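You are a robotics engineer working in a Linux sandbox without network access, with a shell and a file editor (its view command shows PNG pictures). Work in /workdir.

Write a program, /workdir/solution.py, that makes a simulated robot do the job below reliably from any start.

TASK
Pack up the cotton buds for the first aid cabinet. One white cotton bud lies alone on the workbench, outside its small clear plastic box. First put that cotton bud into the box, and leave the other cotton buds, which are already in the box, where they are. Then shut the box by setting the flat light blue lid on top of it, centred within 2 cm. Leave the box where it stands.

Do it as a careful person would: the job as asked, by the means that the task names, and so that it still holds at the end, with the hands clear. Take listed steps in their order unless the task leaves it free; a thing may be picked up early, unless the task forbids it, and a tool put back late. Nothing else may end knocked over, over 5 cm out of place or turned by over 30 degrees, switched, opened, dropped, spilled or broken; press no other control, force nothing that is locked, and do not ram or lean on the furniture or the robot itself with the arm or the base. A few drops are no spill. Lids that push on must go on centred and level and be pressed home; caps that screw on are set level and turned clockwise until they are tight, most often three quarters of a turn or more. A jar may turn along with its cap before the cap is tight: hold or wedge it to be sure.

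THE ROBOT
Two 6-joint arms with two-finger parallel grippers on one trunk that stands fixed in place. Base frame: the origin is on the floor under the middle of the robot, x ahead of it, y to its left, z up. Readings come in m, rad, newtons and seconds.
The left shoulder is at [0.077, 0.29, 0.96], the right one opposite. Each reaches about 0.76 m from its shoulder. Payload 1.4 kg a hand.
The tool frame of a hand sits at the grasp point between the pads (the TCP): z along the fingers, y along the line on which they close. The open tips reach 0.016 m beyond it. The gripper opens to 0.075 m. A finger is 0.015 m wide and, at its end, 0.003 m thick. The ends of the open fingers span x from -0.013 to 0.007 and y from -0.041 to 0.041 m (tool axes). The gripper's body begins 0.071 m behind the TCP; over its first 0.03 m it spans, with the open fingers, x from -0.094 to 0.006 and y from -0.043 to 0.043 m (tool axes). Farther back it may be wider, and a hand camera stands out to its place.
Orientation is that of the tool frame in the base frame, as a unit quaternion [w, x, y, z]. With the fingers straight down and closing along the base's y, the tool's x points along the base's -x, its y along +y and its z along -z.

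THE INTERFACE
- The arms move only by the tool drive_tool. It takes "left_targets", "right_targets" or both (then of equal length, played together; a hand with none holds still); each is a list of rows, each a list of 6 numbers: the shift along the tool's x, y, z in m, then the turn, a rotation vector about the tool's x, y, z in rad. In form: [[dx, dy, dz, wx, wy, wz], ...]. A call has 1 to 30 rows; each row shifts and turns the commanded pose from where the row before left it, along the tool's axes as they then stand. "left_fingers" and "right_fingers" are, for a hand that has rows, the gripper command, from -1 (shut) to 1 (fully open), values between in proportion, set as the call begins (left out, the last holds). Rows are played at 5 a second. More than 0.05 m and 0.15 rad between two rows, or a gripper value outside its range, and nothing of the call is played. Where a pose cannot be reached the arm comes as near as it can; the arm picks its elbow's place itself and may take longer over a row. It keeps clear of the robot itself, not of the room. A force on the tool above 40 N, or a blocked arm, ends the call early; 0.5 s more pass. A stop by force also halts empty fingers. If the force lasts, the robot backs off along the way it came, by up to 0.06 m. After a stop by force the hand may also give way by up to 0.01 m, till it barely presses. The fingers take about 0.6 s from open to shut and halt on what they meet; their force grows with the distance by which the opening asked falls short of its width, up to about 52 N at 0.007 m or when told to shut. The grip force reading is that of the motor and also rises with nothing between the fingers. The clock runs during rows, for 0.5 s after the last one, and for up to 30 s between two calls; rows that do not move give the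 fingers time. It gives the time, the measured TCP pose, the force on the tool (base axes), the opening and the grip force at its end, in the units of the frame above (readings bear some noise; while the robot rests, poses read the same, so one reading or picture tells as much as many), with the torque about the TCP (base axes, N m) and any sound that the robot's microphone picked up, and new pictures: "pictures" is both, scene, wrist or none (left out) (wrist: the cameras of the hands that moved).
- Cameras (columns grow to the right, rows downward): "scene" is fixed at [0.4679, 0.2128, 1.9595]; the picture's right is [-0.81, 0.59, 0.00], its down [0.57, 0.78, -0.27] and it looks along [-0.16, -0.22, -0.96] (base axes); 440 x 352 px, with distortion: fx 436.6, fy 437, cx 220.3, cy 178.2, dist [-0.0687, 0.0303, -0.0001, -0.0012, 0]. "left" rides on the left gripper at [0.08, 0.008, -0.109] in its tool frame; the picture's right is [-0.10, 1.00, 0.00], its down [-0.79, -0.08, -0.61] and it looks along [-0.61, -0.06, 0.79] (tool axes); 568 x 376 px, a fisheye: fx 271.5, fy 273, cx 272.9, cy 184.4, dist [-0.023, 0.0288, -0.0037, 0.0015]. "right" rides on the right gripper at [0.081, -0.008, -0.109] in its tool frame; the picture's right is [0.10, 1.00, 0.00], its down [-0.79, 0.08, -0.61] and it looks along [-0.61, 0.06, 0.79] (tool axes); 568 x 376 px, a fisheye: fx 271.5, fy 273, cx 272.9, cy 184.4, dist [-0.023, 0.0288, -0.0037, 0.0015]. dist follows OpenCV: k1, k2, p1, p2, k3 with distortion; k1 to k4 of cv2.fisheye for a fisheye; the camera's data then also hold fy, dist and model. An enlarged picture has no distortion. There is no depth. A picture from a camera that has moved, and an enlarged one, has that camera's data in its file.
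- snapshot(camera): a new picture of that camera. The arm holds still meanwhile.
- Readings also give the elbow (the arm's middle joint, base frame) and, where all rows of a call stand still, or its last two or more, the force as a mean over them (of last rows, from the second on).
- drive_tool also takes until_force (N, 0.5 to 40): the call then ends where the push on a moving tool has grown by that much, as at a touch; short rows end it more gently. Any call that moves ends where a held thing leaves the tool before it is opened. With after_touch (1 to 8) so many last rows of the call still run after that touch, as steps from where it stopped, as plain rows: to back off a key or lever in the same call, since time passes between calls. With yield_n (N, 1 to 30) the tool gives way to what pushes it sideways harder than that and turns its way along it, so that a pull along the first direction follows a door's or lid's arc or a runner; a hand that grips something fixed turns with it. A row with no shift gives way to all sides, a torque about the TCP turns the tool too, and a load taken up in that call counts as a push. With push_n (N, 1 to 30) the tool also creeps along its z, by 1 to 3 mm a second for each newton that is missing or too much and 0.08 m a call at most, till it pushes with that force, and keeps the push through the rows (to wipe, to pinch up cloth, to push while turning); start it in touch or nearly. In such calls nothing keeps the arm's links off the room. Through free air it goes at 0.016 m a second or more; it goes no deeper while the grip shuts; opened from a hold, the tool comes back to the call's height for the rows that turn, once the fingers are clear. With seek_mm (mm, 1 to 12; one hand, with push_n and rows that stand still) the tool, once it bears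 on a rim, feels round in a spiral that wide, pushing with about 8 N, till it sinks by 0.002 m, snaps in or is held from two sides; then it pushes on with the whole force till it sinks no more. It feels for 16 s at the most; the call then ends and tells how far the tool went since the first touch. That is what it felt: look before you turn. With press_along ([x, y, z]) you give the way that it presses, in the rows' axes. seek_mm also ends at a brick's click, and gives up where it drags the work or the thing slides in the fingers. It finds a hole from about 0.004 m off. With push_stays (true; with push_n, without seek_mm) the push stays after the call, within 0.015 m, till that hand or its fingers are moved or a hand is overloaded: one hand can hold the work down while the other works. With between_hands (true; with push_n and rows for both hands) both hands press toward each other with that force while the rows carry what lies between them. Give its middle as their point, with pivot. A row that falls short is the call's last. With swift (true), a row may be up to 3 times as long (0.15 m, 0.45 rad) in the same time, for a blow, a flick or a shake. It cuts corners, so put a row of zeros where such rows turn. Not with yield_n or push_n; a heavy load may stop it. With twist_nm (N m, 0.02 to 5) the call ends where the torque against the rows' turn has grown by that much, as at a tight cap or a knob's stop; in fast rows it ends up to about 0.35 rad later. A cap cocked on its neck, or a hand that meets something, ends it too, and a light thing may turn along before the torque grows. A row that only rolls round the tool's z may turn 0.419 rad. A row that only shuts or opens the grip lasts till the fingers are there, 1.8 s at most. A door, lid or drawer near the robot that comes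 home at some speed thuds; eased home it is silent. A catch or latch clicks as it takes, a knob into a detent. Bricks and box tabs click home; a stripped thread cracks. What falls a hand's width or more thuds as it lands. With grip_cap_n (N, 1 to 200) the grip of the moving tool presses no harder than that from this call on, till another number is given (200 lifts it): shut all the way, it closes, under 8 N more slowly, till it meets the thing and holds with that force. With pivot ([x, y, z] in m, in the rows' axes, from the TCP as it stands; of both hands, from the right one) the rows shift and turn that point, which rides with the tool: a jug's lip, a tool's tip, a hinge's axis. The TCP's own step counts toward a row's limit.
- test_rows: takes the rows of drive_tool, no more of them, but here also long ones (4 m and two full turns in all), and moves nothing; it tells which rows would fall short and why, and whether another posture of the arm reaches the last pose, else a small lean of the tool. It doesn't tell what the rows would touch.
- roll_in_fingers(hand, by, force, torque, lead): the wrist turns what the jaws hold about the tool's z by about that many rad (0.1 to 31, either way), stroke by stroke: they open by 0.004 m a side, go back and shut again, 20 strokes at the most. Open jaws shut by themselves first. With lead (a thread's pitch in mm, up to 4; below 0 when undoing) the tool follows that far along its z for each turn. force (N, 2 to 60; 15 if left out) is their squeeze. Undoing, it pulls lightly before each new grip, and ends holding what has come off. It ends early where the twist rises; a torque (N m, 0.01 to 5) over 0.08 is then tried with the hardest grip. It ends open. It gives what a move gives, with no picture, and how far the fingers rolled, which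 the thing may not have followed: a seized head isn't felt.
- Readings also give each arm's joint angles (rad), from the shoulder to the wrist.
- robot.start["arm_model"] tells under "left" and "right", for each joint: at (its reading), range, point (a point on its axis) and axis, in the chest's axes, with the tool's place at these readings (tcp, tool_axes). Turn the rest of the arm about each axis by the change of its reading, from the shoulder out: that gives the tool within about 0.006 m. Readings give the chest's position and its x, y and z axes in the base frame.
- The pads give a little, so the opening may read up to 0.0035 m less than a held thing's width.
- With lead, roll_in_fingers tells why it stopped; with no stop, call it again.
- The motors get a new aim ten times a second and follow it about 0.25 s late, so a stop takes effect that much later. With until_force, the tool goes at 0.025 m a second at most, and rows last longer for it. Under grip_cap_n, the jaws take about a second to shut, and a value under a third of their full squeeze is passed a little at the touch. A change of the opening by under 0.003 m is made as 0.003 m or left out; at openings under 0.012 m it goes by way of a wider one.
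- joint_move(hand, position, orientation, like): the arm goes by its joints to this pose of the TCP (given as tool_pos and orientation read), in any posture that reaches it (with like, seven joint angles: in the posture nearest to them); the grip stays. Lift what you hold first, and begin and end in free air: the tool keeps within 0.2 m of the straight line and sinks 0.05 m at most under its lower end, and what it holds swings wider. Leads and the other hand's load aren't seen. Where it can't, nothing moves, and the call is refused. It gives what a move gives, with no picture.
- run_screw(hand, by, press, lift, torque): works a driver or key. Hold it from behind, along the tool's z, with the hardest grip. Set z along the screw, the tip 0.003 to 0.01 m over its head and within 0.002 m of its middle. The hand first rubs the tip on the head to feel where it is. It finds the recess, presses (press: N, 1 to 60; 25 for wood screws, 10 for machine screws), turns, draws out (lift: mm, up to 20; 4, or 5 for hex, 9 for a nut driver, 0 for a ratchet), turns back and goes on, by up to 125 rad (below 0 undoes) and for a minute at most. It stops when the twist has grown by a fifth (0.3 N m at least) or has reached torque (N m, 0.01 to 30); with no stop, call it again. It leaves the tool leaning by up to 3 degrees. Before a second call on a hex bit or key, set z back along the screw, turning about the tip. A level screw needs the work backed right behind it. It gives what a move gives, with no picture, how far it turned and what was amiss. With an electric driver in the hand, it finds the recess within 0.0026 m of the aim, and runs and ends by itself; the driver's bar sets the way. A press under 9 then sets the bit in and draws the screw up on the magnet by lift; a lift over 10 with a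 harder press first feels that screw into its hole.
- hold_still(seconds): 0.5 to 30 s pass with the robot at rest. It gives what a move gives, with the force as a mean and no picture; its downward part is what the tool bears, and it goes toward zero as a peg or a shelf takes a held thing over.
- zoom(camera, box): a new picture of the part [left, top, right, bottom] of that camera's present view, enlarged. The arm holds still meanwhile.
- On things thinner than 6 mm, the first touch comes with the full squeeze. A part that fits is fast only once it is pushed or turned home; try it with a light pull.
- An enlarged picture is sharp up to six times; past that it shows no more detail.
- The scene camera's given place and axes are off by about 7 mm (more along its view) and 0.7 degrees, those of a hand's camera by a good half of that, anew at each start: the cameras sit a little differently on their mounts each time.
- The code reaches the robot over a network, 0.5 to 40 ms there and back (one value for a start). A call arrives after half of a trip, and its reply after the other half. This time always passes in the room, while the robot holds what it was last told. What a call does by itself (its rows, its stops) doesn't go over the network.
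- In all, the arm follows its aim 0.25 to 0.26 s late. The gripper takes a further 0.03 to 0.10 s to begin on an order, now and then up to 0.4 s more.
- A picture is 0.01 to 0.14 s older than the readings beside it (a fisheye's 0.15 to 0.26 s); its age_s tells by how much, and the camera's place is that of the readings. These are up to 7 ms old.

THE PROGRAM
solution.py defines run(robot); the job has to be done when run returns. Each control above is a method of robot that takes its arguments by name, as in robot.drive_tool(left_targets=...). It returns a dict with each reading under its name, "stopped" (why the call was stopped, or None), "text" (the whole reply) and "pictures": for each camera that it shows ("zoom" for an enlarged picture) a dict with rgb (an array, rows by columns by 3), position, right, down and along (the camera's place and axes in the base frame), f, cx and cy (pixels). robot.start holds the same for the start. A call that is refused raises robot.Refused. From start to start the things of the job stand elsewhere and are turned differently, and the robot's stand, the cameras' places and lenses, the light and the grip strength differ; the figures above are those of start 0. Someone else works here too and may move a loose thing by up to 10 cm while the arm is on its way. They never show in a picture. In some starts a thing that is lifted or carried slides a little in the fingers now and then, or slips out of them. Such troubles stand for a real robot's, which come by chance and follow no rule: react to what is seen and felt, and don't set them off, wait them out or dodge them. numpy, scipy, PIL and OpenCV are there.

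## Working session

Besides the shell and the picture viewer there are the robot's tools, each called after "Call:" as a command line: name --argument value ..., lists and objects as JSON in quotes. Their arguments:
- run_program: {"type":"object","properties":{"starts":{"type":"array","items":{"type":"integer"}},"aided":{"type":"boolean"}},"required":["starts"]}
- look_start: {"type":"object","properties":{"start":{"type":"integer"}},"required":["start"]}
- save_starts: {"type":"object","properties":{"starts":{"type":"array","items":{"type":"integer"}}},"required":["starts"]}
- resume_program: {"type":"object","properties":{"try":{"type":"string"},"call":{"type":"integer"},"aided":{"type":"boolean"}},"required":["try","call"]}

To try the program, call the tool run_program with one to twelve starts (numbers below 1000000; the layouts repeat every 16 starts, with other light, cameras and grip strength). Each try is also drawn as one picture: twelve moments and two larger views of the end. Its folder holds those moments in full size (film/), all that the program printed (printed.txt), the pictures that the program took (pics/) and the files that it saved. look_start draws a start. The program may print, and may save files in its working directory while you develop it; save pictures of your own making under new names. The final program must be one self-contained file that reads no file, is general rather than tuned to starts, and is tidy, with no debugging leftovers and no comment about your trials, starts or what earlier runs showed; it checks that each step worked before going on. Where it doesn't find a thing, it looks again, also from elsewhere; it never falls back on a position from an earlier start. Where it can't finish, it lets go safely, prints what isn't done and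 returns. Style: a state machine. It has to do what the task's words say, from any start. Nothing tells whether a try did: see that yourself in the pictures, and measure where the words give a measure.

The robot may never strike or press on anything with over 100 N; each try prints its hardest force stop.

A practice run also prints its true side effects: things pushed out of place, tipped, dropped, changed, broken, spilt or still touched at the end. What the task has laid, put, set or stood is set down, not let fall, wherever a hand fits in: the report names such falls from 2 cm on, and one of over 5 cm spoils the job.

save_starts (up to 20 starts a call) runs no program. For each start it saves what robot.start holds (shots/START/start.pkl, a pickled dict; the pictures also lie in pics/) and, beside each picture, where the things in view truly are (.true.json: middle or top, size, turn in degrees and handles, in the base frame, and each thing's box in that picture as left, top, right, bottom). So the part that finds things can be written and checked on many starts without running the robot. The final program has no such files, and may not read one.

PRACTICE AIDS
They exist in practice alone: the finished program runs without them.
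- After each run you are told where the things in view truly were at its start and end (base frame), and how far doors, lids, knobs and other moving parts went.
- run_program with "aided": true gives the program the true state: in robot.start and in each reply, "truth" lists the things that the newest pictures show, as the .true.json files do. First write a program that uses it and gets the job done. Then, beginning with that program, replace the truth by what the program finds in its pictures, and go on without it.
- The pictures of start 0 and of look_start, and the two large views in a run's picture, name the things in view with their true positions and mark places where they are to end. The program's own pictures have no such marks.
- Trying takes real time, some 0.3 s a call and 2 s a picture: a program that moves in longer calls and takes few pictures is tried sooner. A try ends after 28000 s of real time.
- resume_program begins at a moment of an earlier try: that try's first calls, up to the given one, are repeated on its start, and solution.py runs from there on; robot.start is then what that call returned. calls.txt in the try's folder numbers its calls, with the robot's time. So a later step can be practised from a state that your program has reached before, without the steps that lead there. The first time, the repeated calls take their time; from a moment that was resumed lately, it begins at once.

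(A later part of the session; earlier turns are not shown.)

Call:
run_program --starts '[4031,4016,4028,4029,4030,4023]' --aided true

```text
start 4031: the program ran to its end; ended at 283 s after 311 calls; force stops 0; side effects: none; picture: runs/037_start4031/film.png
truly, at the start (base frame, m): cotton bud middle [0.42, 0.1, 0.782], turned -60.0 degrees; cotton bud box middle [0.43, -0.12, 0.791], turned -90.0 degrees; cotton bud box lid middle [0.457, 0.007, 0.784], turned 0.0 degrees; cotton bud middle [0.409, -0.12, 0.784], turned -90.0 degrees; cotton bud middle [0.415, -0.122, 0.784], turned -90.0 degrees; cotton bud middle [0.421, -0.118, 0.784], turned -90.0 degrees; cotton bud middle [0.433, -0.121, 0.784], turned -90.0 degrees; cotton bud middle [0.439, -0.118, 0.784], turned -90.0 degrees; cotton bud middle [0.445, -0.122, 0.784], turned -90.0 degrees; cotton bud middle [0.451, -0.119, 0.784], turned -90.0 degrees; bandage roll middle [0.54, -0.135, 0.805]; bandage roll middle [0.53, -0.06, 0.805]; spare shelf middle [0.43, 0.63, 0.789], turned -89.0 degrees; wax tin middle [0.52, 0.3, 0.797], turned -90.0 degrees; lid middle [0.65, -0.08, 0.87], turned -90.0 degrees; pill bottle middle [0.65, -0.08, 0.828], turned -90.0 degrees
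truly, at the end (base frame, m): cotton bud middle [0.427, -0.118, 0.784], turned -90.0 degrees; cotton bud box middle [0.429, -0.117, 0.791], turned -90.0 degrees; cotton bud box lid middle [0.43, -0.118, 0.8], turned 90.0 degrees; spare shelf middle [0.43, 0.63, 0.789], turned -89.0 degrees; wax tin middle [0.52, 0.3, 0.797], turned -90.0 degrees; wax applicator middle [0.49, 0.17, 0.807], turned -90.0 degrees; cotton bud middle [0.408, -0.117, 0.784], turned -90.0 degrees; hinge middle [0.652, 0.526, 0.783], turned -80.0 degrees
Trouble: the cotton bud is no longer where it was
Trouble: DROPPED on purpose
Done: the cotton bud is in the box and the lid is on.

start 4016: the program ran to its end; ended at 277 s after 318 calls; force stops 0; side effects: none; picture: runs/037_start4016/film.png
truly, at the start (base frame, m): cotton bud middle [0.42, 0.1, 0.782], turned -60.0 degrees; cotton bud box middle [0.43, -0.12, 0.791], turned -90.0 degrees; cotton bud box lid middle [0.469, -0.006, 0.784], turned 0.0 degrees; cotton bud middle [0.409, -0.12, 0.784], turned -90.0 degrees; cotton bud middle [0.415, -0.122, 0.784], turned -90.0 degrees; cotton bud middle [0.421, -0.118, 0.784], turned -90.0 degrees; cotton bud middle [0.433, -0.121, 0.784], turned -90.0 degrees; cotton bud middle [0.439, -0.118, 0.784], turned -90.0 degrees; cotton bud middle [0.445, -0.122, 0.784], turned -90.0 degrees; cotton bud middle [0.451, -0.119, 0.784], turned -90.0 degrees; bandage roll middle [0.54, -0.135, 0.805]; bandage roll middle [0.53, -0.06, 0.805]; spare shelf middle [0.43, 0.63, 0.789], turned -89.0 degrees; wax tin middle [0.52, 0.3, 0.797], turned -90.0 degrees; lid middle [0.65, -0.08, 0.87], turned -90.0 degrees; pill bottle middle [0.65, -0.08, 0.828], turned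 -90.0 degrees
truly, at the end (base frame, m): cotton bud middle [0.424, -0.12, 0.784], turned -91.0 degrees; cotton bud box middle [0.426, -0.122, 0.791], turned -90.0 degrees; cotton bud box lid middle [0.426, -0.121, 0.8], turned -90.0 degrees; spare shelf middle [0.43, 0.63, 0.789], turned -89.0 degrees; wax tin middle [0.52, 0.3, 0.797], turned -90.0 degrees; wax applicator middle [0.49, 0.17, 0.807], turned -90.0 degrees; cotton bud middle [0.405, -0.122, 0.784], turned -90.0 degrees; cotton bud middle [0.411, -0.124, 0.784], turned -90.0 degrees; cotton bud middle [0.417, -0.12, 0.784], turned -90.0 degrees
Trouble: the cotton bud is no longer where it was
Trouble: DROPPED on purpose
Done: the cotton bud is in the box and the lid is on.

start 4028: the program ran to its end; ended at 255 s after 283 calls; force stops 0; side effects: none; picture: runs/037_start4028/film.png
truly, at the start (base frame, m): cotton bud middle [0.42, 0.15, 0.782], turned -60.0 degrees; cotton bud box middle [0.43, -0.07, 0.791], turned -90.0 degrees; cotton bud box lid middle [0.541, 0.116, 0.784], turned 0.0 degrees; cotton bud middle [0.409, -0.07, 0.784], turned -90.0 degrees; cotton bud middle [0.415, -0.072, 0.784], turned -90.0 degrees; cotton bud middle [0.421, -0.068, 0.784], turned -90.0 degrees; cotton bud middle [0.433, -0.071, 0.784], turned -90.0 degrees; cotton bud middle [0.439, -0.068, 0.784], turned -90.0 degrees; cotton bud middle [0.445, -0.072, 0.784], turned -90.0 degrees; cotton bud middle [0.451, -0.069, 0.784], turned -90.0 degrees; bandage roll middle [0.54, -0.085, 0.805]; bandage roll middle [0.53, -0.01, 0.805]; spare shelf middle [0.43, 0.68, 0.789], turned -89.0 degrees; wax tin middle [0.52, 0.35, 0.797], turned -90.0 degrees; lid middle [0.65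, -0.03, 0.87], turned -90.0 degrees; pill bottle middle [0.65, -0.03, 0.828], turned -90.0 degrees
truly, at the end (base frame, m): cotton bud box middle [0.427, -0.072, 0.791], turned -90.0 degrees; cotton bud box lid middle [0.427, -0.072, 0.8], turned -90.0 degrees; spare shelf middle [0.43, 0.68, 0.789], turned -89.0 degrees; wax tin middle [0.52, 0.35, 0.797], turned -90.0 degrees; wax applicator middle [0.49, 0.22, 0.807], turned -90.0 degrees; brass screw middle [0.651, 0.414, 0.786], turned 176.0 degrees; brass screw middle [0.657, 0.441, 0.786], turned 67.0 degrees; brass screw middle [0.658, 0.47, 0.786], turned -42.0 degrees
Trouble: DROPPED on purpose
Done: the cotton bud is in the box and the lid is on.

start 4029: the program ran to its end; ended at 381 s after 385 calls; force stops 0; side effects: none; picture: runs/037_start4029/film.png
truly, at the start (base frame, m): cotton bud middle [0.42, 0.1, 0.782], turned -60.0 degrees; cotton bud box middle [0.43, -0.12, 0.791], turned -90.0 degrees; cotton bud box lid middle [0.523, 0.099, 0.784], turned 0.0 degrees; cotton bud middle [0.409, -0.12, 0.784], turned -90.0 degrees; cotton bud middle [0.415, -0.122, 0.784], turned -90.0 degrees; cotton bud middle [0.421, -0.118, 0.784], turned -90.0 degrees; cotton bud middle [0.433, -0.121, 0.784], turned -90.0 degrees; cotton bud middle [0.439, -0.118, 0.784], turned -90.0 degrees; cotton bud middle [0.445, -0.122, 0.784], turned -90.0 degrees; cotton bud middle [0.451, -0.119, 0.784], turned -90.0 degrees; wax applicator middle [0.49, 0.17, 0.807], turned -90.0 degrees; bandage roll middle [0.54, -0.135, 0.805]; bandage roll middle [0.53, -0.06, 0.805]; wax tin middle [0.52, 0.3, 0.797], turned -90.0 degrees; lid middle [0.65, -0.08, 0.87], turned -90.0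 degrees; box of gauze pads middle [0.65, 0.11, 0.832], turned -96.0 degrees
truly, at the end (base frame, m): cotton bud middle [0.43, -0.118, 0.784], turned -90.0 degrees; cotton bud box middle [0.433, -0.121, 0.791], turned -90.0 degrees; cotton bud box lid middle [0.432, -0.12, 0.8], turned -90.0 degrees; spare shelf middle [0.43, 0.63, 0.789], turned -89.0 degrees; wax tin middle [0.52, 0.3, 0.797], turned -90.0 degrees; wax applicator middle [0.49, 0.17, 0.807], turned -90.0 degrees; cotton bud middle [0.411, -0.121, 0.784], turned -90.0 degrees; cotton bud middle [0.417, -0.122, 0.784], turned -90.0 degrees; cotton bud middle [0.423, -0.119, 0.784], turned -90.0 degrees; cotton bud middle [0.435, -0.121, 0.784], turned -90.0 degrees; cotton bud middle [0.442, -0.119, 0.784], turned -90.0 degrees; hinge middle [0.652, 0.526, 0.783], turned -80.0 degrees
Trouble: DROPPED on purpose
Done: the cotton bud is in the box and the lid is on.

start 4030: the program ran to its end; ended at 464 s after 524 calls; force stops 0; side effects: none; picture: runs/037_start4030/film.png
truly, at the start (base frame, m): cotton bud middle [0.37, 0.1, 0.782], turned -60.0 degrees; cotton bud box middle [0.38, -0.12, 0.791], turned -90.0 degrees; cotton bud box lid middle [0.49, 0.068, 0.784], turned 0.0 degrees; wax applicator middle [0.44, 0.17, 0.807], turned -90.0 degrees; cotton bud middle [0.359, -0.12, 0.784], turned -90.0 degrees; cotton bud middle [0.365, -0.122, 0.784], turned -90.0 degrees; cotton bud middle [0.371, -0.118, 0.784], turned -90.0 degrees; cotton bud middle [0.383, -0.121, 0.784], turned -90.0 degrees; cotton bud middle [0.389, -0.118, 0.784], turned -90.0 degrees; cotton bud middle [0.395, -0.122, 0.784], turned -90.0 degrees; cotton bud middle [0.401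, -0.119, 0.784], turned -90.0 degrees; bandage roll middle [0.49, -0.135, 0.805]; bandage roll middle [0.48, -0.06, 0.805]; wax tin middle [0.47, 0.3, 0.797], turned -90.0 degrees; box of gauze pads middle [0.6, 0.11, 0.832], turned -96.0 degrees; lid middle [0.6, -0.08, 0.87], turned -90.0 degrees
truly, at the end (base frame, m): cotton bud middle [0.364, -0.136, 0.784], turned -89.0 degrees; cotton bud box middle [0.366, -0.137, 0.791], turned -90.0 degrees; cotton bud box lid middle [0.367, -0.137, 0.8], turned -90.0 degrees; spare shelf middle [0.38, 0.63, 0.789], turned -89.0 degrees; wax tin middle [0.47, 0.3, 0.797], turned -90.0 degrees; cotton bud middle [0.357, -0.135, 0.784], turned -90.0 degrees; cotton bud middle [0.376, -0.135, 0.784], turned -90.0 degrees; hinge middle [0.602, 0.526, 0.783], turned -80.0 degrees; cotton bud middle [0.388, -0.136, 0.784], turned -90.0 degrees; wax applicator middle [0.44, 0.17, 0.807], turned -90.0 degrees; screw tin middle [0.62, 0.39, 0.79], turned -98.0 degrees; hinge middle [0.6, 0.616, 0.783], turned -90.0 degrees; bandage roll middle [0.49, -0.135, 0.805]
Trouble: DROPPED on purpose
Trouble: the lid does not go down over the box
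Done: the cotton bud is in the box and the lid is on.

start 4023: the program ran to its end; ended at 355 s after 372 calls; force stops 0; side effects: none; picture: runs/037_start4023/film.png
truly, at the start (base frame, m): cotton bud middle [0.37, 0.1, 0.782], turned -60.0 degrees; cotton bud box middle [0.38, -0.12, 0.791], turned -90.0 degrees; cotton bud box lid middle [0.453, -0.001, 0.784], turned 0.0 degrees; cotton bud middle [0.359, -0.12, 0.784], turned -90.0 degrees; cotton bud middle [0.365, -0.122, 0.784], turned -90.0 degrees; cotton bud middle [0.371, -0.118, 0.784], turned -90.0 degrees; cotton bud middle [0.383, -0.121, 0.784], turned -90.0 degrees; cotton bud middle [0.389, -0.118, 0.784], turned -90.0 degrees; cotton bud middle [0.395, -0.122, 0.784], turned -90.0 degrees; cotton bud middle [0.401, -0.119, 0.784], turned -90.0 degrees; bandage roll middle [0.49, -0.135, 0.805]; bandage roll middle [0.48, -0.06, 0.805]; wax applicator middle [0.44, 0.17, 0.807], turned -90.0 degrees; lid middle [0.6, -0.08, 0.87], turned -90.0 degrees; pill bottle middle [0.6, -0.08, 0.828], turned -90.0 degrees; wax tin middle [0.47, 0.3, 0.797], turned -90.0 degrees
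truly, at the end (base frame, m): cotton bud middle [0.373, -0.122, 0.784], turned -90.0 degrees; cotton bud box middle [0.377, -0.123, 0.791], turned -89.0 degrees; cotton bud box lid middle [0.377, -0.122, 0.8], turned -89.0 degrees; spare shelf middle [0.38, 0.63, 0.789], turned -89.0 degrees; wax tin middle [0.47, 0.3, 0.797], turned -90.0 degrees; wax applicator middle [0.44, 0.17, 0.807], turned -90.0 degrees; hinge middle [0.602, 0.526, 0.783], turned -80.0 degrees; brass screw middle [0.601, 0.364, 0.786], turned 176.0 degrees; screw tin middle [0.62, 0.39, 0.79], turned -98.0 degrees; hinge middle [0.6, 0.616, 0.783], turned -90.0 degrees; cotton bud middle [0.356, -0.123, 0.784], turned -89.0 degrees; cotton bud middle [0.368, -0.121, 0.784], turned -90.0 degrees; brass screw middle [0.632, 0.36, 0.786], turned 142.0 degrees; cotton bud middle [0.38, -0.123, 0.784], turned -89.0 degrees; cotton bud middle [0.386, -0.121, 0.784], turned -89.0 degrees; cotton bud middle [0.398, -0.122, 0.784], turned -89.0 degrees
Trouble: the cotton bud is no longer where it was
Trouble: DROPPED on purpose
Done: the cotton bud is in the box and the lid is on.
```

```bash
cd /workdir; cat dev/build.sh; ls parts runs | tail -40; wc -l parts/*; cat runs/037_start4030/out.txt | cut -c1-220 | tail -90
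```

```text
#!/bin/bash
# usage: build.sh tail.py   -> solution.py = parts + tail + logging
cd /workdir
python - "$@" <<'PY'
import glob,sys
s='\n\n'.join(open(f).read().strip('\n')+'\n' for f in sorted(glob.glob('parts/*.py')))
for f in sys.argv[1:]: s+='\n\n'+open(f).read()
open('solution.py','w').write(s)
PY
030_start3009
030_start3012
030_start3014
030_start3015
031_start1019
031_start3019
031_start3021
031_start3035
031_start3037
031_start3051
032_start3019
032_start3021
033_start3019
033_start3035
033_start3051
034_start1019
034_start3035
034_start3051
035_start4000
035_start4001
035_start4002
035_start4003
035_start4004
035_start4005
035_start4006
035_start4007
036_start4008
036_start4009
036_start4010
036_start4011
036_start4012
036_start4013
036_start4014
036_start4015
037_start4016
037_start4023
037_start4028
037_start4029
037_start4030
037_start4031
    8 parts/00_head.py
   12 parts/05_things.py
  154 parts/10_geometry.py
  150 parts/20_map.py
  282 parts/30_find.py
   61 parts/40_clutter.py
   81 parts/45_survey.py
  226 parts/50_arm.py
   89 parts/60_plan.py
  481 parts/70_job.py
 1544 total
[369 329s] == hook_again
[369 329s] TROUBLE the lid does not go down over the box
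[369 329s] == recover
[370 331s]   way [-90.   -30.    50.     3.6    3.63 -44.64]
[373 338s]   look 0.78 off [ 0.56 -8.93 10.69 -0.64 -3.86  0.03] d [-1.36  4.65  6.47  0.81 -0.29 -0.54] z 49.9 w 0.0592
[380 344s]   glide [  2.74  -3.39 -35.09  -0.44   0.61   0.98] err [ 0.31  0.49  1.68  0.28 -0.11 -0.19]
[387 349s]   glide [ -0.31  -0.49 -13.68  -0.28   0.11   0.19] err [ 1.05  0.03  1.08  0.02 -0.24  0.21]
[388 351s] == survey
[389 353s]   way [  90. -120.    0.    0.    0.    0.]
[393 358s]   lid [494.47  66.81 789.49   0.    -0.     0.47] d [ 0.47 -1.19 -7.02  0.   -0.    0.47] [1. 1. 1. 1.]
[401 358s]   rim [0.   0.   0.34] [ 372.2  -135.28   90.66]
[401 358s]   h 0.7821156375491247 lid [494.47  66.81 789.49   0.    -0.     0.47] box [ 372.2  -135.28  782.12    0.      0.     90.66] row 42.8 boxed [21.4, 15.2, 9.0, -3.2, -9.3, -15.3, -21.4, 2.8] loose []
[401 358s] == decide
[401 358s] == pick_lid
[401 358s]   grip left yaw 0 -> -89 lean 35 slide 16 cpu 3.0
[401 358s]   way [  90. -120.    0.    0.    0.    0.]
[405 371s]   tips [-5.25  3.01 -2.09 -0.06 -0.07 -0.05]
[407 371s]   look 0.79 off [ 1.47 -7.7  10.66 -0.65 -3.88  0.44] d [ 0.91  1.23 -0.03 -0.01 -0.02  0.41] z 87.4 w 0.0749
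[407 371s]   lid [494.4   67.24 789.48  -0.13  -0.08   0.24] d [-0.07  0.43 -0.01 -0.13 -0.08 -0.24] [0.97 0.23 1.   1.  ]
[410 374s]   look 0.74 off [ 0.46 -8.87 10.3  -0.56 -3.96  0.16] d [-1.   -1.17 -0.36  0.09 -0.09 -0.27] z 29.1 w 0.0749
[410 374s]   lid [494.47  67.34 789.44  -0.19  -0.07   0.2 ] d [ 0.07  0.1  -0.05 -0.06  0.01 -0.04] [1. 1. 1. 1.]
[417 380s]   glide [  5.08   0.48 -15.01  -0.21  -0.25  -0.03] err [ 3.38 -1.78  3.03 -0.51 -0.69  0.02]
[421 383s]   glide [-3.38  1.78 -3.03  0.51  0.69 -0.02] err [-0.15  0.06 -1.29 -0.01  0.14 -0.05]
[423 383s]   look 0.75 off [ 0.73 -9.28 10.13 -0.52 -3.84  0.2 ] d [ 0.26 -0.41 -0.17  0.04  0.12  0.04] z 12.7 w 0.0749
[423 383s]   lid [494.34  67.02 789.45  -0.1   -0.08   0.23] d [-0.13 -0.31  0.01  0.1  -0.01  0.03] [1. 1. 1. 1.]
[430 389s]   glide [ -0.24   0.05 -10.52   0.06  -0.28   0.04] err [ 0.81 -1.71  1.34 -0.24 -0.34 -0.22]
[434 392s]   glide [-0.81  1.71 -1.34  0.24  0.34  0.22] err [-0.62  0.05 -0.57 -0.03  0.14 -0.14]
[437 395s]   look 0.79 off [ 0.96 -9.04 10.21 -0.36 -3.82  0.42] d [0.23 0.24 0.08 0.16 0.02 0.21] z 1.7 w 0.0592
[437 395s]   lid [494.46  67.03 789.45   0.05  -0.18   0.58] d [-0.12 -0.39 -0.08 -0.   -0.12  0.14] [0.93 1.   0.97 1.  ]
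[437 395s]   lid-goal [-200.89  124.58  -15.86    0.18   -0.1    89.92]
[440 399s]   glide [ 0.    0.   38.34  0.    0.    0.  ] err [-0.17 -0.53 -0.04 -0.11 -0.11 -0.04]
[442 400s]   look 0.76 off [ 0.89 -7.98  9.95 -0.52 -3.81  0.16] d [-0.07  1.06 -0.25 -0.16  0.01 -0.25] z 39.7 w 0.0592
[442 400s]   lid [494.29  67.76 827.53  -0.2   -0.35   0.28] d [-0.01 -0.    0.06  0.01 -0.07 -0.  ] [0.93 1.   0.9  1.  ]
[442 400s]   lid-goal [-201.62  124.42   22.22    0.12   -0.43   89.62]
[442 400s] == carry_lid
[442 400s]   way [-30.  30.   0.   0.   0.   0.]
[445 404s]   look 0.75 off [ 2.03 -9.92  9.32 -1.09 -3.77  1.  ] d [ 1.14 -1.94 -0.63 -0.58  0.04  0.84] z 42.3 w 0.0592
[445 404s]   lid [397.45 -27.6  829.89  -0.7   -0.84 -52.38] d [-0.06  0.03 -0.05  0.11  0.08  0.03] [0.9  1.   0.97 0.73]
[445 404s]   lid-goal [-107.38   26.48   24.57    0.09   -1.06   36.96]
[446 406s]   way [0. 0. 0. 0. 0. 0.]
[449 410s]   look 0.82 off [  1.88 -13.28   5.82  -1.38  -3.67   0.91] d [-0.16 -3.36 -3.5  -0.29  0.1  -0.09] z 40.2 w 0.0592
[449 410s]   lid [ 374.5  -137.2   827.88   -0.42   -0.45  -88.84] d [ 0.05 -0.06 -0.02 -0.09  0.19 -0.06] [1.   0.97 0.93 0.8 ]
[449 410s]   lid-goal [ 1.95  2.28 22.56  0.02 -0.56  0.5 ]
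[449 410s]   REL lid me [ 2.3  -1.92 42.16] true [ 2. -2. 42.] bias [0.3  0.08 0.16] tilt 0 box [0.369, -0.133, 0.791] -90.0 0
[449 410s]   stands True
[449 410s] == hook_lid
[456 416s]   glide [ 1.03  5.19 -1.27 -5.31  8.52 -0.54] err [-0.18  0.1   0.97 -0.01 -0.03 -0.08]
[458 416s]   look 0.83 off [ -0.15 -13.83   4.32  -1.25  -3.75   0.39] d [-2.02 -0.55 -1.51  0.13 -0.08 -0.52] z 38.3 w 0.0592
[458 416s]   lid [ 374.15 -132.09  824.55  -10.93    2.16  -89.68] d [-0.11 -0.06 -0.    0.01 -0.14  0.01] [1.   1.   0.97 1.  ]
[458 416s]   lid-goal [-3.17  1.98 19.23 -8.37 -5.54 -0.59]
[458 416s]   REL lid me [ 1.95  3.19 38.83] true [ 2.  3. 39.] bias [-0.05  0.19 -0.17] tilt 10 box [0.369, -0.133, 0.791] -90.0 0
[465 422s]   glide [ 2.41  0.51  0.64 -0.15  0.25  0.59] err [ 0.18  0.13 -0.63  0.02 -0.02  0.03]
[467 422s]   look 0.83 off [ -0.07 -13.73   4.25  -1.09  -3.8    0.41] d [ 0.07  0.1  -0.07  0.16 -0.05  0.02] z 38.2 w 0.0592
[467 422s]   lid [ 376.65 -131.3   824.51  -11.01    2.26  -89.  ] d [ 0.01  0.04  0.    0.03 -0.02  0.02] [1. 1. 1. 1.]
[467 422s]   lid-goal [-3.92  4.49 19.2  -8.5  -5.53  0.08]
[467 422s]   REL lid me [ 4.45  3.98 38.8 ] true [ 4.  3. 39.] bias [ 0.45  0.98 -0.2 ] tilt 10 box [0.369, -0.133, 0.791] -90.0 0
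[474 428s]   glide [-0.27 -0.28 -8.8  -0.21  0.09 -0.07] err [ 0.91 -0.72  0.92 -0.21 -0.32 -0.26]
[476 429s]   look 0.81 off [ -0.13 -13.69   4.05  -1.02  -3.88   0.5 ] d [-0.06  0.03 -0.2   0.07 -0.08  0.09] z 30.1 w 0.0592
[476 429s]   lid [ 377.29 -132.17  816.25  -10.99    1.92  -89.29] d [ 0.02 -0.06 -0.01 -0.02  0.04 -0.01] [1.  1.  0.9 1. ]
[476 429s]   lid-goal [-3.05  5.12 10.93 -8.26 -5.73 -0.2 ]
[476 429s]   REL lid me [ 5.08  3.11 30.53] true [ 5.  2. 31.] bias [ 0.08  1.11 -0.47] tilt 10 box [0.369, -0.133, 0.791] -90.0 0
[476 429s] == draw_lid
[483 434s]   glide [-5.   -3.64 -0.6   0.01  0.34  0.18] err [-0.35 -0.21  1.3   0.17 -0.11 -0.02]
[485 435s]   look 0.80 off [  2.15 -12.33   3.73  -1.12  -3.65   0.76] d [ 2.28  1.37 -0.32 -0.1   0.23  0.26] z 30.4 w 0.0592
[485 435s]   lid [ 374.13 -134.78  816.65  -11.32    2.3   -88.85] d [-0.01 -0.01 -0.   -0.02  0.02 -0.02] [1.   1.   0.83 1.  ]
[485 435s]   lid-goal [-0.48  1.93 11.33 -8.73 -5.71  0.23]
[485 435s]   REL lid me [ 1.93  0.5  30.93] true [ 2.  0. 31.] bias [-0.07  0.5  -0.07] tilt 10 box [0.369, -0.133, 0.791] -90.0 0
[492 441s]   glide [-1.92 -1.04 -0.99 -0.04 -0.14 -0.22] err [-0.22 -0.8   0.29 -0.15 -0.09  0.06]
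[494 442s]   look 0.81 off [  2.1  -12.37   3.48  -1.06  -3.72   0.83] d [-0.05 -0.04 -0.25  0.07 -0.07  0.07] z 29.4 w 0.0592
[494 442s]   lid [ 371.96 -136.69  815.54  -11.22    1.91  -89.11] d [-0.01 -0.03 -0.    0.01 -0.04  0.04] [1.   1.   0.83 1.  ]
[494 442s]   lid-goal [ 1.41 -0.26 10.23 -8.41 -5.88 -0.03]
[494 442s]   REL lid me [-0.24 -1.41 29.83] true [ 1.  0. 30.] bias [-1.24 -1.41 -0.17] tilt 10 box [0.368, -0.135, 0.791] -89.0 0
[494 442s] == lower_lid
[501 447s]   glide [ -3.92  -3.76 -11.86   5.98  -8.34   0.03] err [-0.08 -1.07  0.93 -0.14 -0.07  0.08]
[503 448s]   look 0.81 off [  1.63 -12.95   5.24  -1.34  -3.54   0.61] d [-0.47 -0.58  1.76 -0.29  0.18 -0.22] z 20.3 w 0.0592
[503 448s]   lid [ 366.89 -142.51  808.02   -0.47   -0.17  -89.48] d [0.07 0.05 0.03 0.01 0.08 0.  ] [1.   1.   0.9  0.97]
[503 448s]   lid-goal [ 7.17 -5.39  2.7  -0.19 -0.41 -0.14]
[503 448s]   REL lid me [-5.31 -7.23 22.3 ] true [-1.  0. 22.] bias [-4.31 -7.23  0.3 ] tilt 0 box [0.365, -0.14, 0.791] -90.0 0
[503 448s] == centre_lid
[508 452s]   glide [ 5.37  7.27 -2.31  0.41 -0.19  0.14] err [-0.72 -1.92 -0.8  -0.23  0.01 -0.16]
[508 452s] == release_lid
[512 456s]   look 0.82 off [ -0.19 -14.15   4.69  -1.34  -3.51   0.38] d [-1.82 -1.2  -0.55  0.    0.03 -0.24] z 35.5 w 0.0749
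[512 456s]   lid [ 369.69 -138.98  805.48   -0.49   -0.15  -89.68] d [-1.84 -1.81  0.52 -0.18  0.2  -0.18] [1. 1. 1. 1.]
[512 456s] == survey
[513 458s]   way [0. 0. 0. 0. 0. 0.]
[517 464s]   lid [ 369.6  -138.78  806.3    -0.      0.     90.34] d [ 0.6   4.22  9.79 -0.   -0.    0.34] [1. 1. 1. 1.]
[517 464s]   lid [ 369.03 -140.26  801.85   -1.26    0.78   90.4 ] d [-0.57 -1.48 -4.45 -1.3  -0.31  0.06] [1. 1. 1. 1.]
[524 464s]   h 0.7821156375491247 lid [ 369.03 -140.26  801.85   -1.26    0.78   90.4 ] box None row 0.0 boxed [] loose []
[524 464s] == decide
[524 464s] == report
```

```bash
cd /workdir; grep -nE "REL|==|TROUBLE|DROP|drop" runs/037_start4030/out.txt | cut -c1-200 | head -70; cat dev/tail_drop.py
```

```text
1:[0 0s] == survey
5:[14 6s] == decide
6:[14 6s] == pick_bud
21:[45 40s] == carry_bud
25:[49 48s] == lay_bud
32:[64 58s]   REL bud me [-2.04  0.13 29.44] true [-1.  0. 30.] bias [-1.04  0.13 -0.56] tilt 1 box [0.38, -0.12, 0.791] -90.0 0
36:[73 65s]   REL bud me [-3.46  0.11 17.99] true [-3.  0. 18.] bias [-0.46  0.11 -0.01] tilt 1 box [0.38, -0.12, 0.791] -90.0 0
40:[82 71s]   REL bud me [-3.65  0.68 10.22] true [-3.  1. 11.] bias [-0.65 -0.32 -0.78] tilt 1 box [0.38, -0.12, 0.791] -90.0 0
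41:[83 73s] == survey
46:[96 81s] == decide
47:[96 81s] == pick_lid
66:[129 115s] == carry_lid
72:[136 131s] TROUBLE DROPPED on purpose
73:[136 131s] == recover
74:[137 133s] == survey
79:[149 140s] == decide
80:[149 140s] == pick_lid
99:[182 174s] == recover
105:[205 197s] == survey
110:[218 204s] == decide
111:[218 204s] == pick_lid
130:[251 239s] == carry_lid
139:[258 251s]   REL lid me [-0.76 -1.77 44.12] true [-1. -3. 44.] bias [0.24 1.23 0.12] tilt 4 box [0.38, -0.12, 0.791] -90.0 0
141:[258 251s] == hook_lid
146:[267 257s]   REL lid me [ 2.02  2.1  36.28] true [ 2.  1. 36.] bias [0.02 1.1  0.28] tilt 12 box [0.38, -0.12, 0.791] -90.0 0
151:[276 264s]   REL lid me [ 6.96  4.54 37.8 ] true [ 6.  3. 38.] bias [ 0.96  1.54 -0.2 ] tilt 12 box [0.38, -0.12, 0.791] -90.0 0
156:[285 270s]   REL lid me [ 4.53  2.92 39.8 ] true [ 4.  2. 40.] bias [ 0.53  0.92 -0.2 ] tilt 10 box [0.38, -0.12, 0.791] -90.0 0
163:[302 282s]   REL lid me [ 3.65  4.32 30.73] true [ 3.  3. 31.] bias [ 0.65  1.32 -0.27] tilt 10 box [0.38, -0.12, 0.791] -90.0 0
164:[302 282s] == draw_lid
169:[311 288s]   REL lid me [-0.26 -0.43 28.82] true [ 0. -1. 29.] bias [-0.26  0.57 -0.18] tilt 10 box [0.379, -0.121, 0.791] -90.0 0
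170:[311 288s] == lower_lid
175:[320 295s]   REL lid me [-6.23 -7.46 23.68] true [-1. -1. 24.] bias [-5.23 -6.46 -0.32] tilt 0 box [0.374, -0.127, 0.791] -90.0 0
176:[320 295s] == hook_again
177:[320 295s] == hook_lid
182:[329 301s]   REL lid me [ 2.58  3.51 40.39] true [ 8.  7. 40.] bias [-5.42 -3.49  0.39] tilt 10 box [0.374, -0.124, 0.791] -89.0 0
188:[342 310s]   REL lid me [ 5.24  4.2  30.66] true [10.  7. 31.] bias [-4.76 -2.8  -0.34] tilt 10 box [0.374, -0.124, 0.791] -89.0 0
189:[342 310s] == draw_lid
194:[351 316s]   REL lid me [-3.08 -5.96 27.39] true [ 2.  0. 27.] bias [-5.08 -5.96  0.39] tilt 10 box [0.374, -0.127, 0.791] -90.0 0
199:[360 323s]   REL lid me [-6.63 -6.5  28.16] true [ 1.  0. 28.] bias [-7.63 -6.5   0.16] tilt 10 box [0.372, -0.128, 0.791] -89.0 0
200:[360 323s] == lower_lid
205:[369 329s]   REL lid me [-10.07 -13.87  25.09] true [ 0. -1. 25.] bias [-10.07 -12.87   0.09] tilt 1 box [0.37, -0.134, 0.792] -90.0 1
206:[369 329s] == hook_again
207:[369 329s] TROUBLE the lid does not go down over the box
208:[369 329s] == recover
213:[388 351s] == survey
218:[401 358s] == decide
219:[401 358s] == pick_lid
240:[442 400s] == carry_lid
249:[449 410s]   REL lid me [ 2.3  -1.92 42.16] true [ 2. -2. 42.] bias [0.3  0.08 0.16] tilt 0 box [0.369, -0.133, 0.791] -90.0 0
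251:[449 410s] == hook_lid
256:[458 416s]   REL lid me [ 1.95  3.19 38.83] true [ 2.  3. 39.] bias [-0.05  0.19 -0.17] tilt 10 box [0.369, -0.133, 0.791] -90.0 0
261:[467 422s]   REL lid me [ 4.45  3.98 38.8 ] true [ 4.  3. 39.] bias [ 0.45  0.98 -0.2 ] tilt 10 box [0.369, -0.133, 0.791] -90.0 0
266:[476 429s]   REL lid me [ 5.08  3.11 30.53] true [ 5.  2. 31.] bias [ 0.08  1.11 -0.47] tilt 10 box [0.369, -0.133, 0.791] -90.0 0
267:[476 429s] == draw_lid
272:[485 435s]   REL lid me [ 1.93  0.5  30.93] true [ 2.  0. 31.] bias [-0.07  0.5  -0.07] tilt 10 box [0.369, -0.133, 0.791] -90.0 0
277:[494 442s]   REL lid me [-0.24 -1.41 29.83] true [ 1.  0. 30.] bias [-1.24 -1.41 -0.17] tilt 10 box [0.368, -0.135, 0.791] -89.0 0
278:[494 442s] == lower_lid
283:[503 448s]   REL lid me [-5.31 -7.23 22.3 ] true [-1.  0. 22.] bias [-4.31 -7.23  0.3 ] tilt 0 box [0.365, -0.14, 0.791] -90.0 0
284:[503 448s] == centre_lid
286:[508 452s] == release_lid
289:[512 456s] == survey
294:[524 464s] == decide
295:[524 464s] == report

_DROPS={(457,7):('bud',0.125),(469,-6):('bud',0.05),(541,116):('bud',0.022),(523,99):('lid',0.03),(490,68):('lid',0.06),(453,-1):('lid',0.008)}
_pending=[None];_armed=[None]
def _arm_drop(s,what):
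    if _pending[0] is None:
        t=s.robot.start['truth'];t=t if isinstance(t,list) else t['things']
        c=[x for x in t if x['name']=='cotton bud box lid'][0]['centre']
        _pending[0]=_DROPS.get((round(c[0]*1000),round(c[1]*1000)),False)
    if _pending[0] and _pending[0][0]==what: _armed[0]=_pending[0][1];_pending[0]=False
_wrap(Job,'carry_bud',before=lambda s:_arm_drop(s,'bud'))
_wrap(Job,'carry',before=lambda s,h,short=False:s.width and not short and _arm_drop(s,'lid'))
_move=Arm.move
def _dropping(s,*goals,**k):
    if _armed[0] is None: return _move(s,*goals,**k)
    d,_armed[0]=_armed[0],None
    way=[s.pose]
    for g in goals: way+=straight(way[-1],g,0.002,0.05)
    n=[i for i,p in enumerate(way) if apart(p,way[-1])<=d][0]
    _move(s,*(way[:n:10]+[way[n]]),**k)
    s.robot.drive_tool(**{s.side+'_targets':[[0]*6]*3,s.side+'_fingers':2*(s.opening+0.012)/0.075-1})
    s.grip(0)
    raise Trouble('DROPPED on purpose')
Arm.move=_dropping
```

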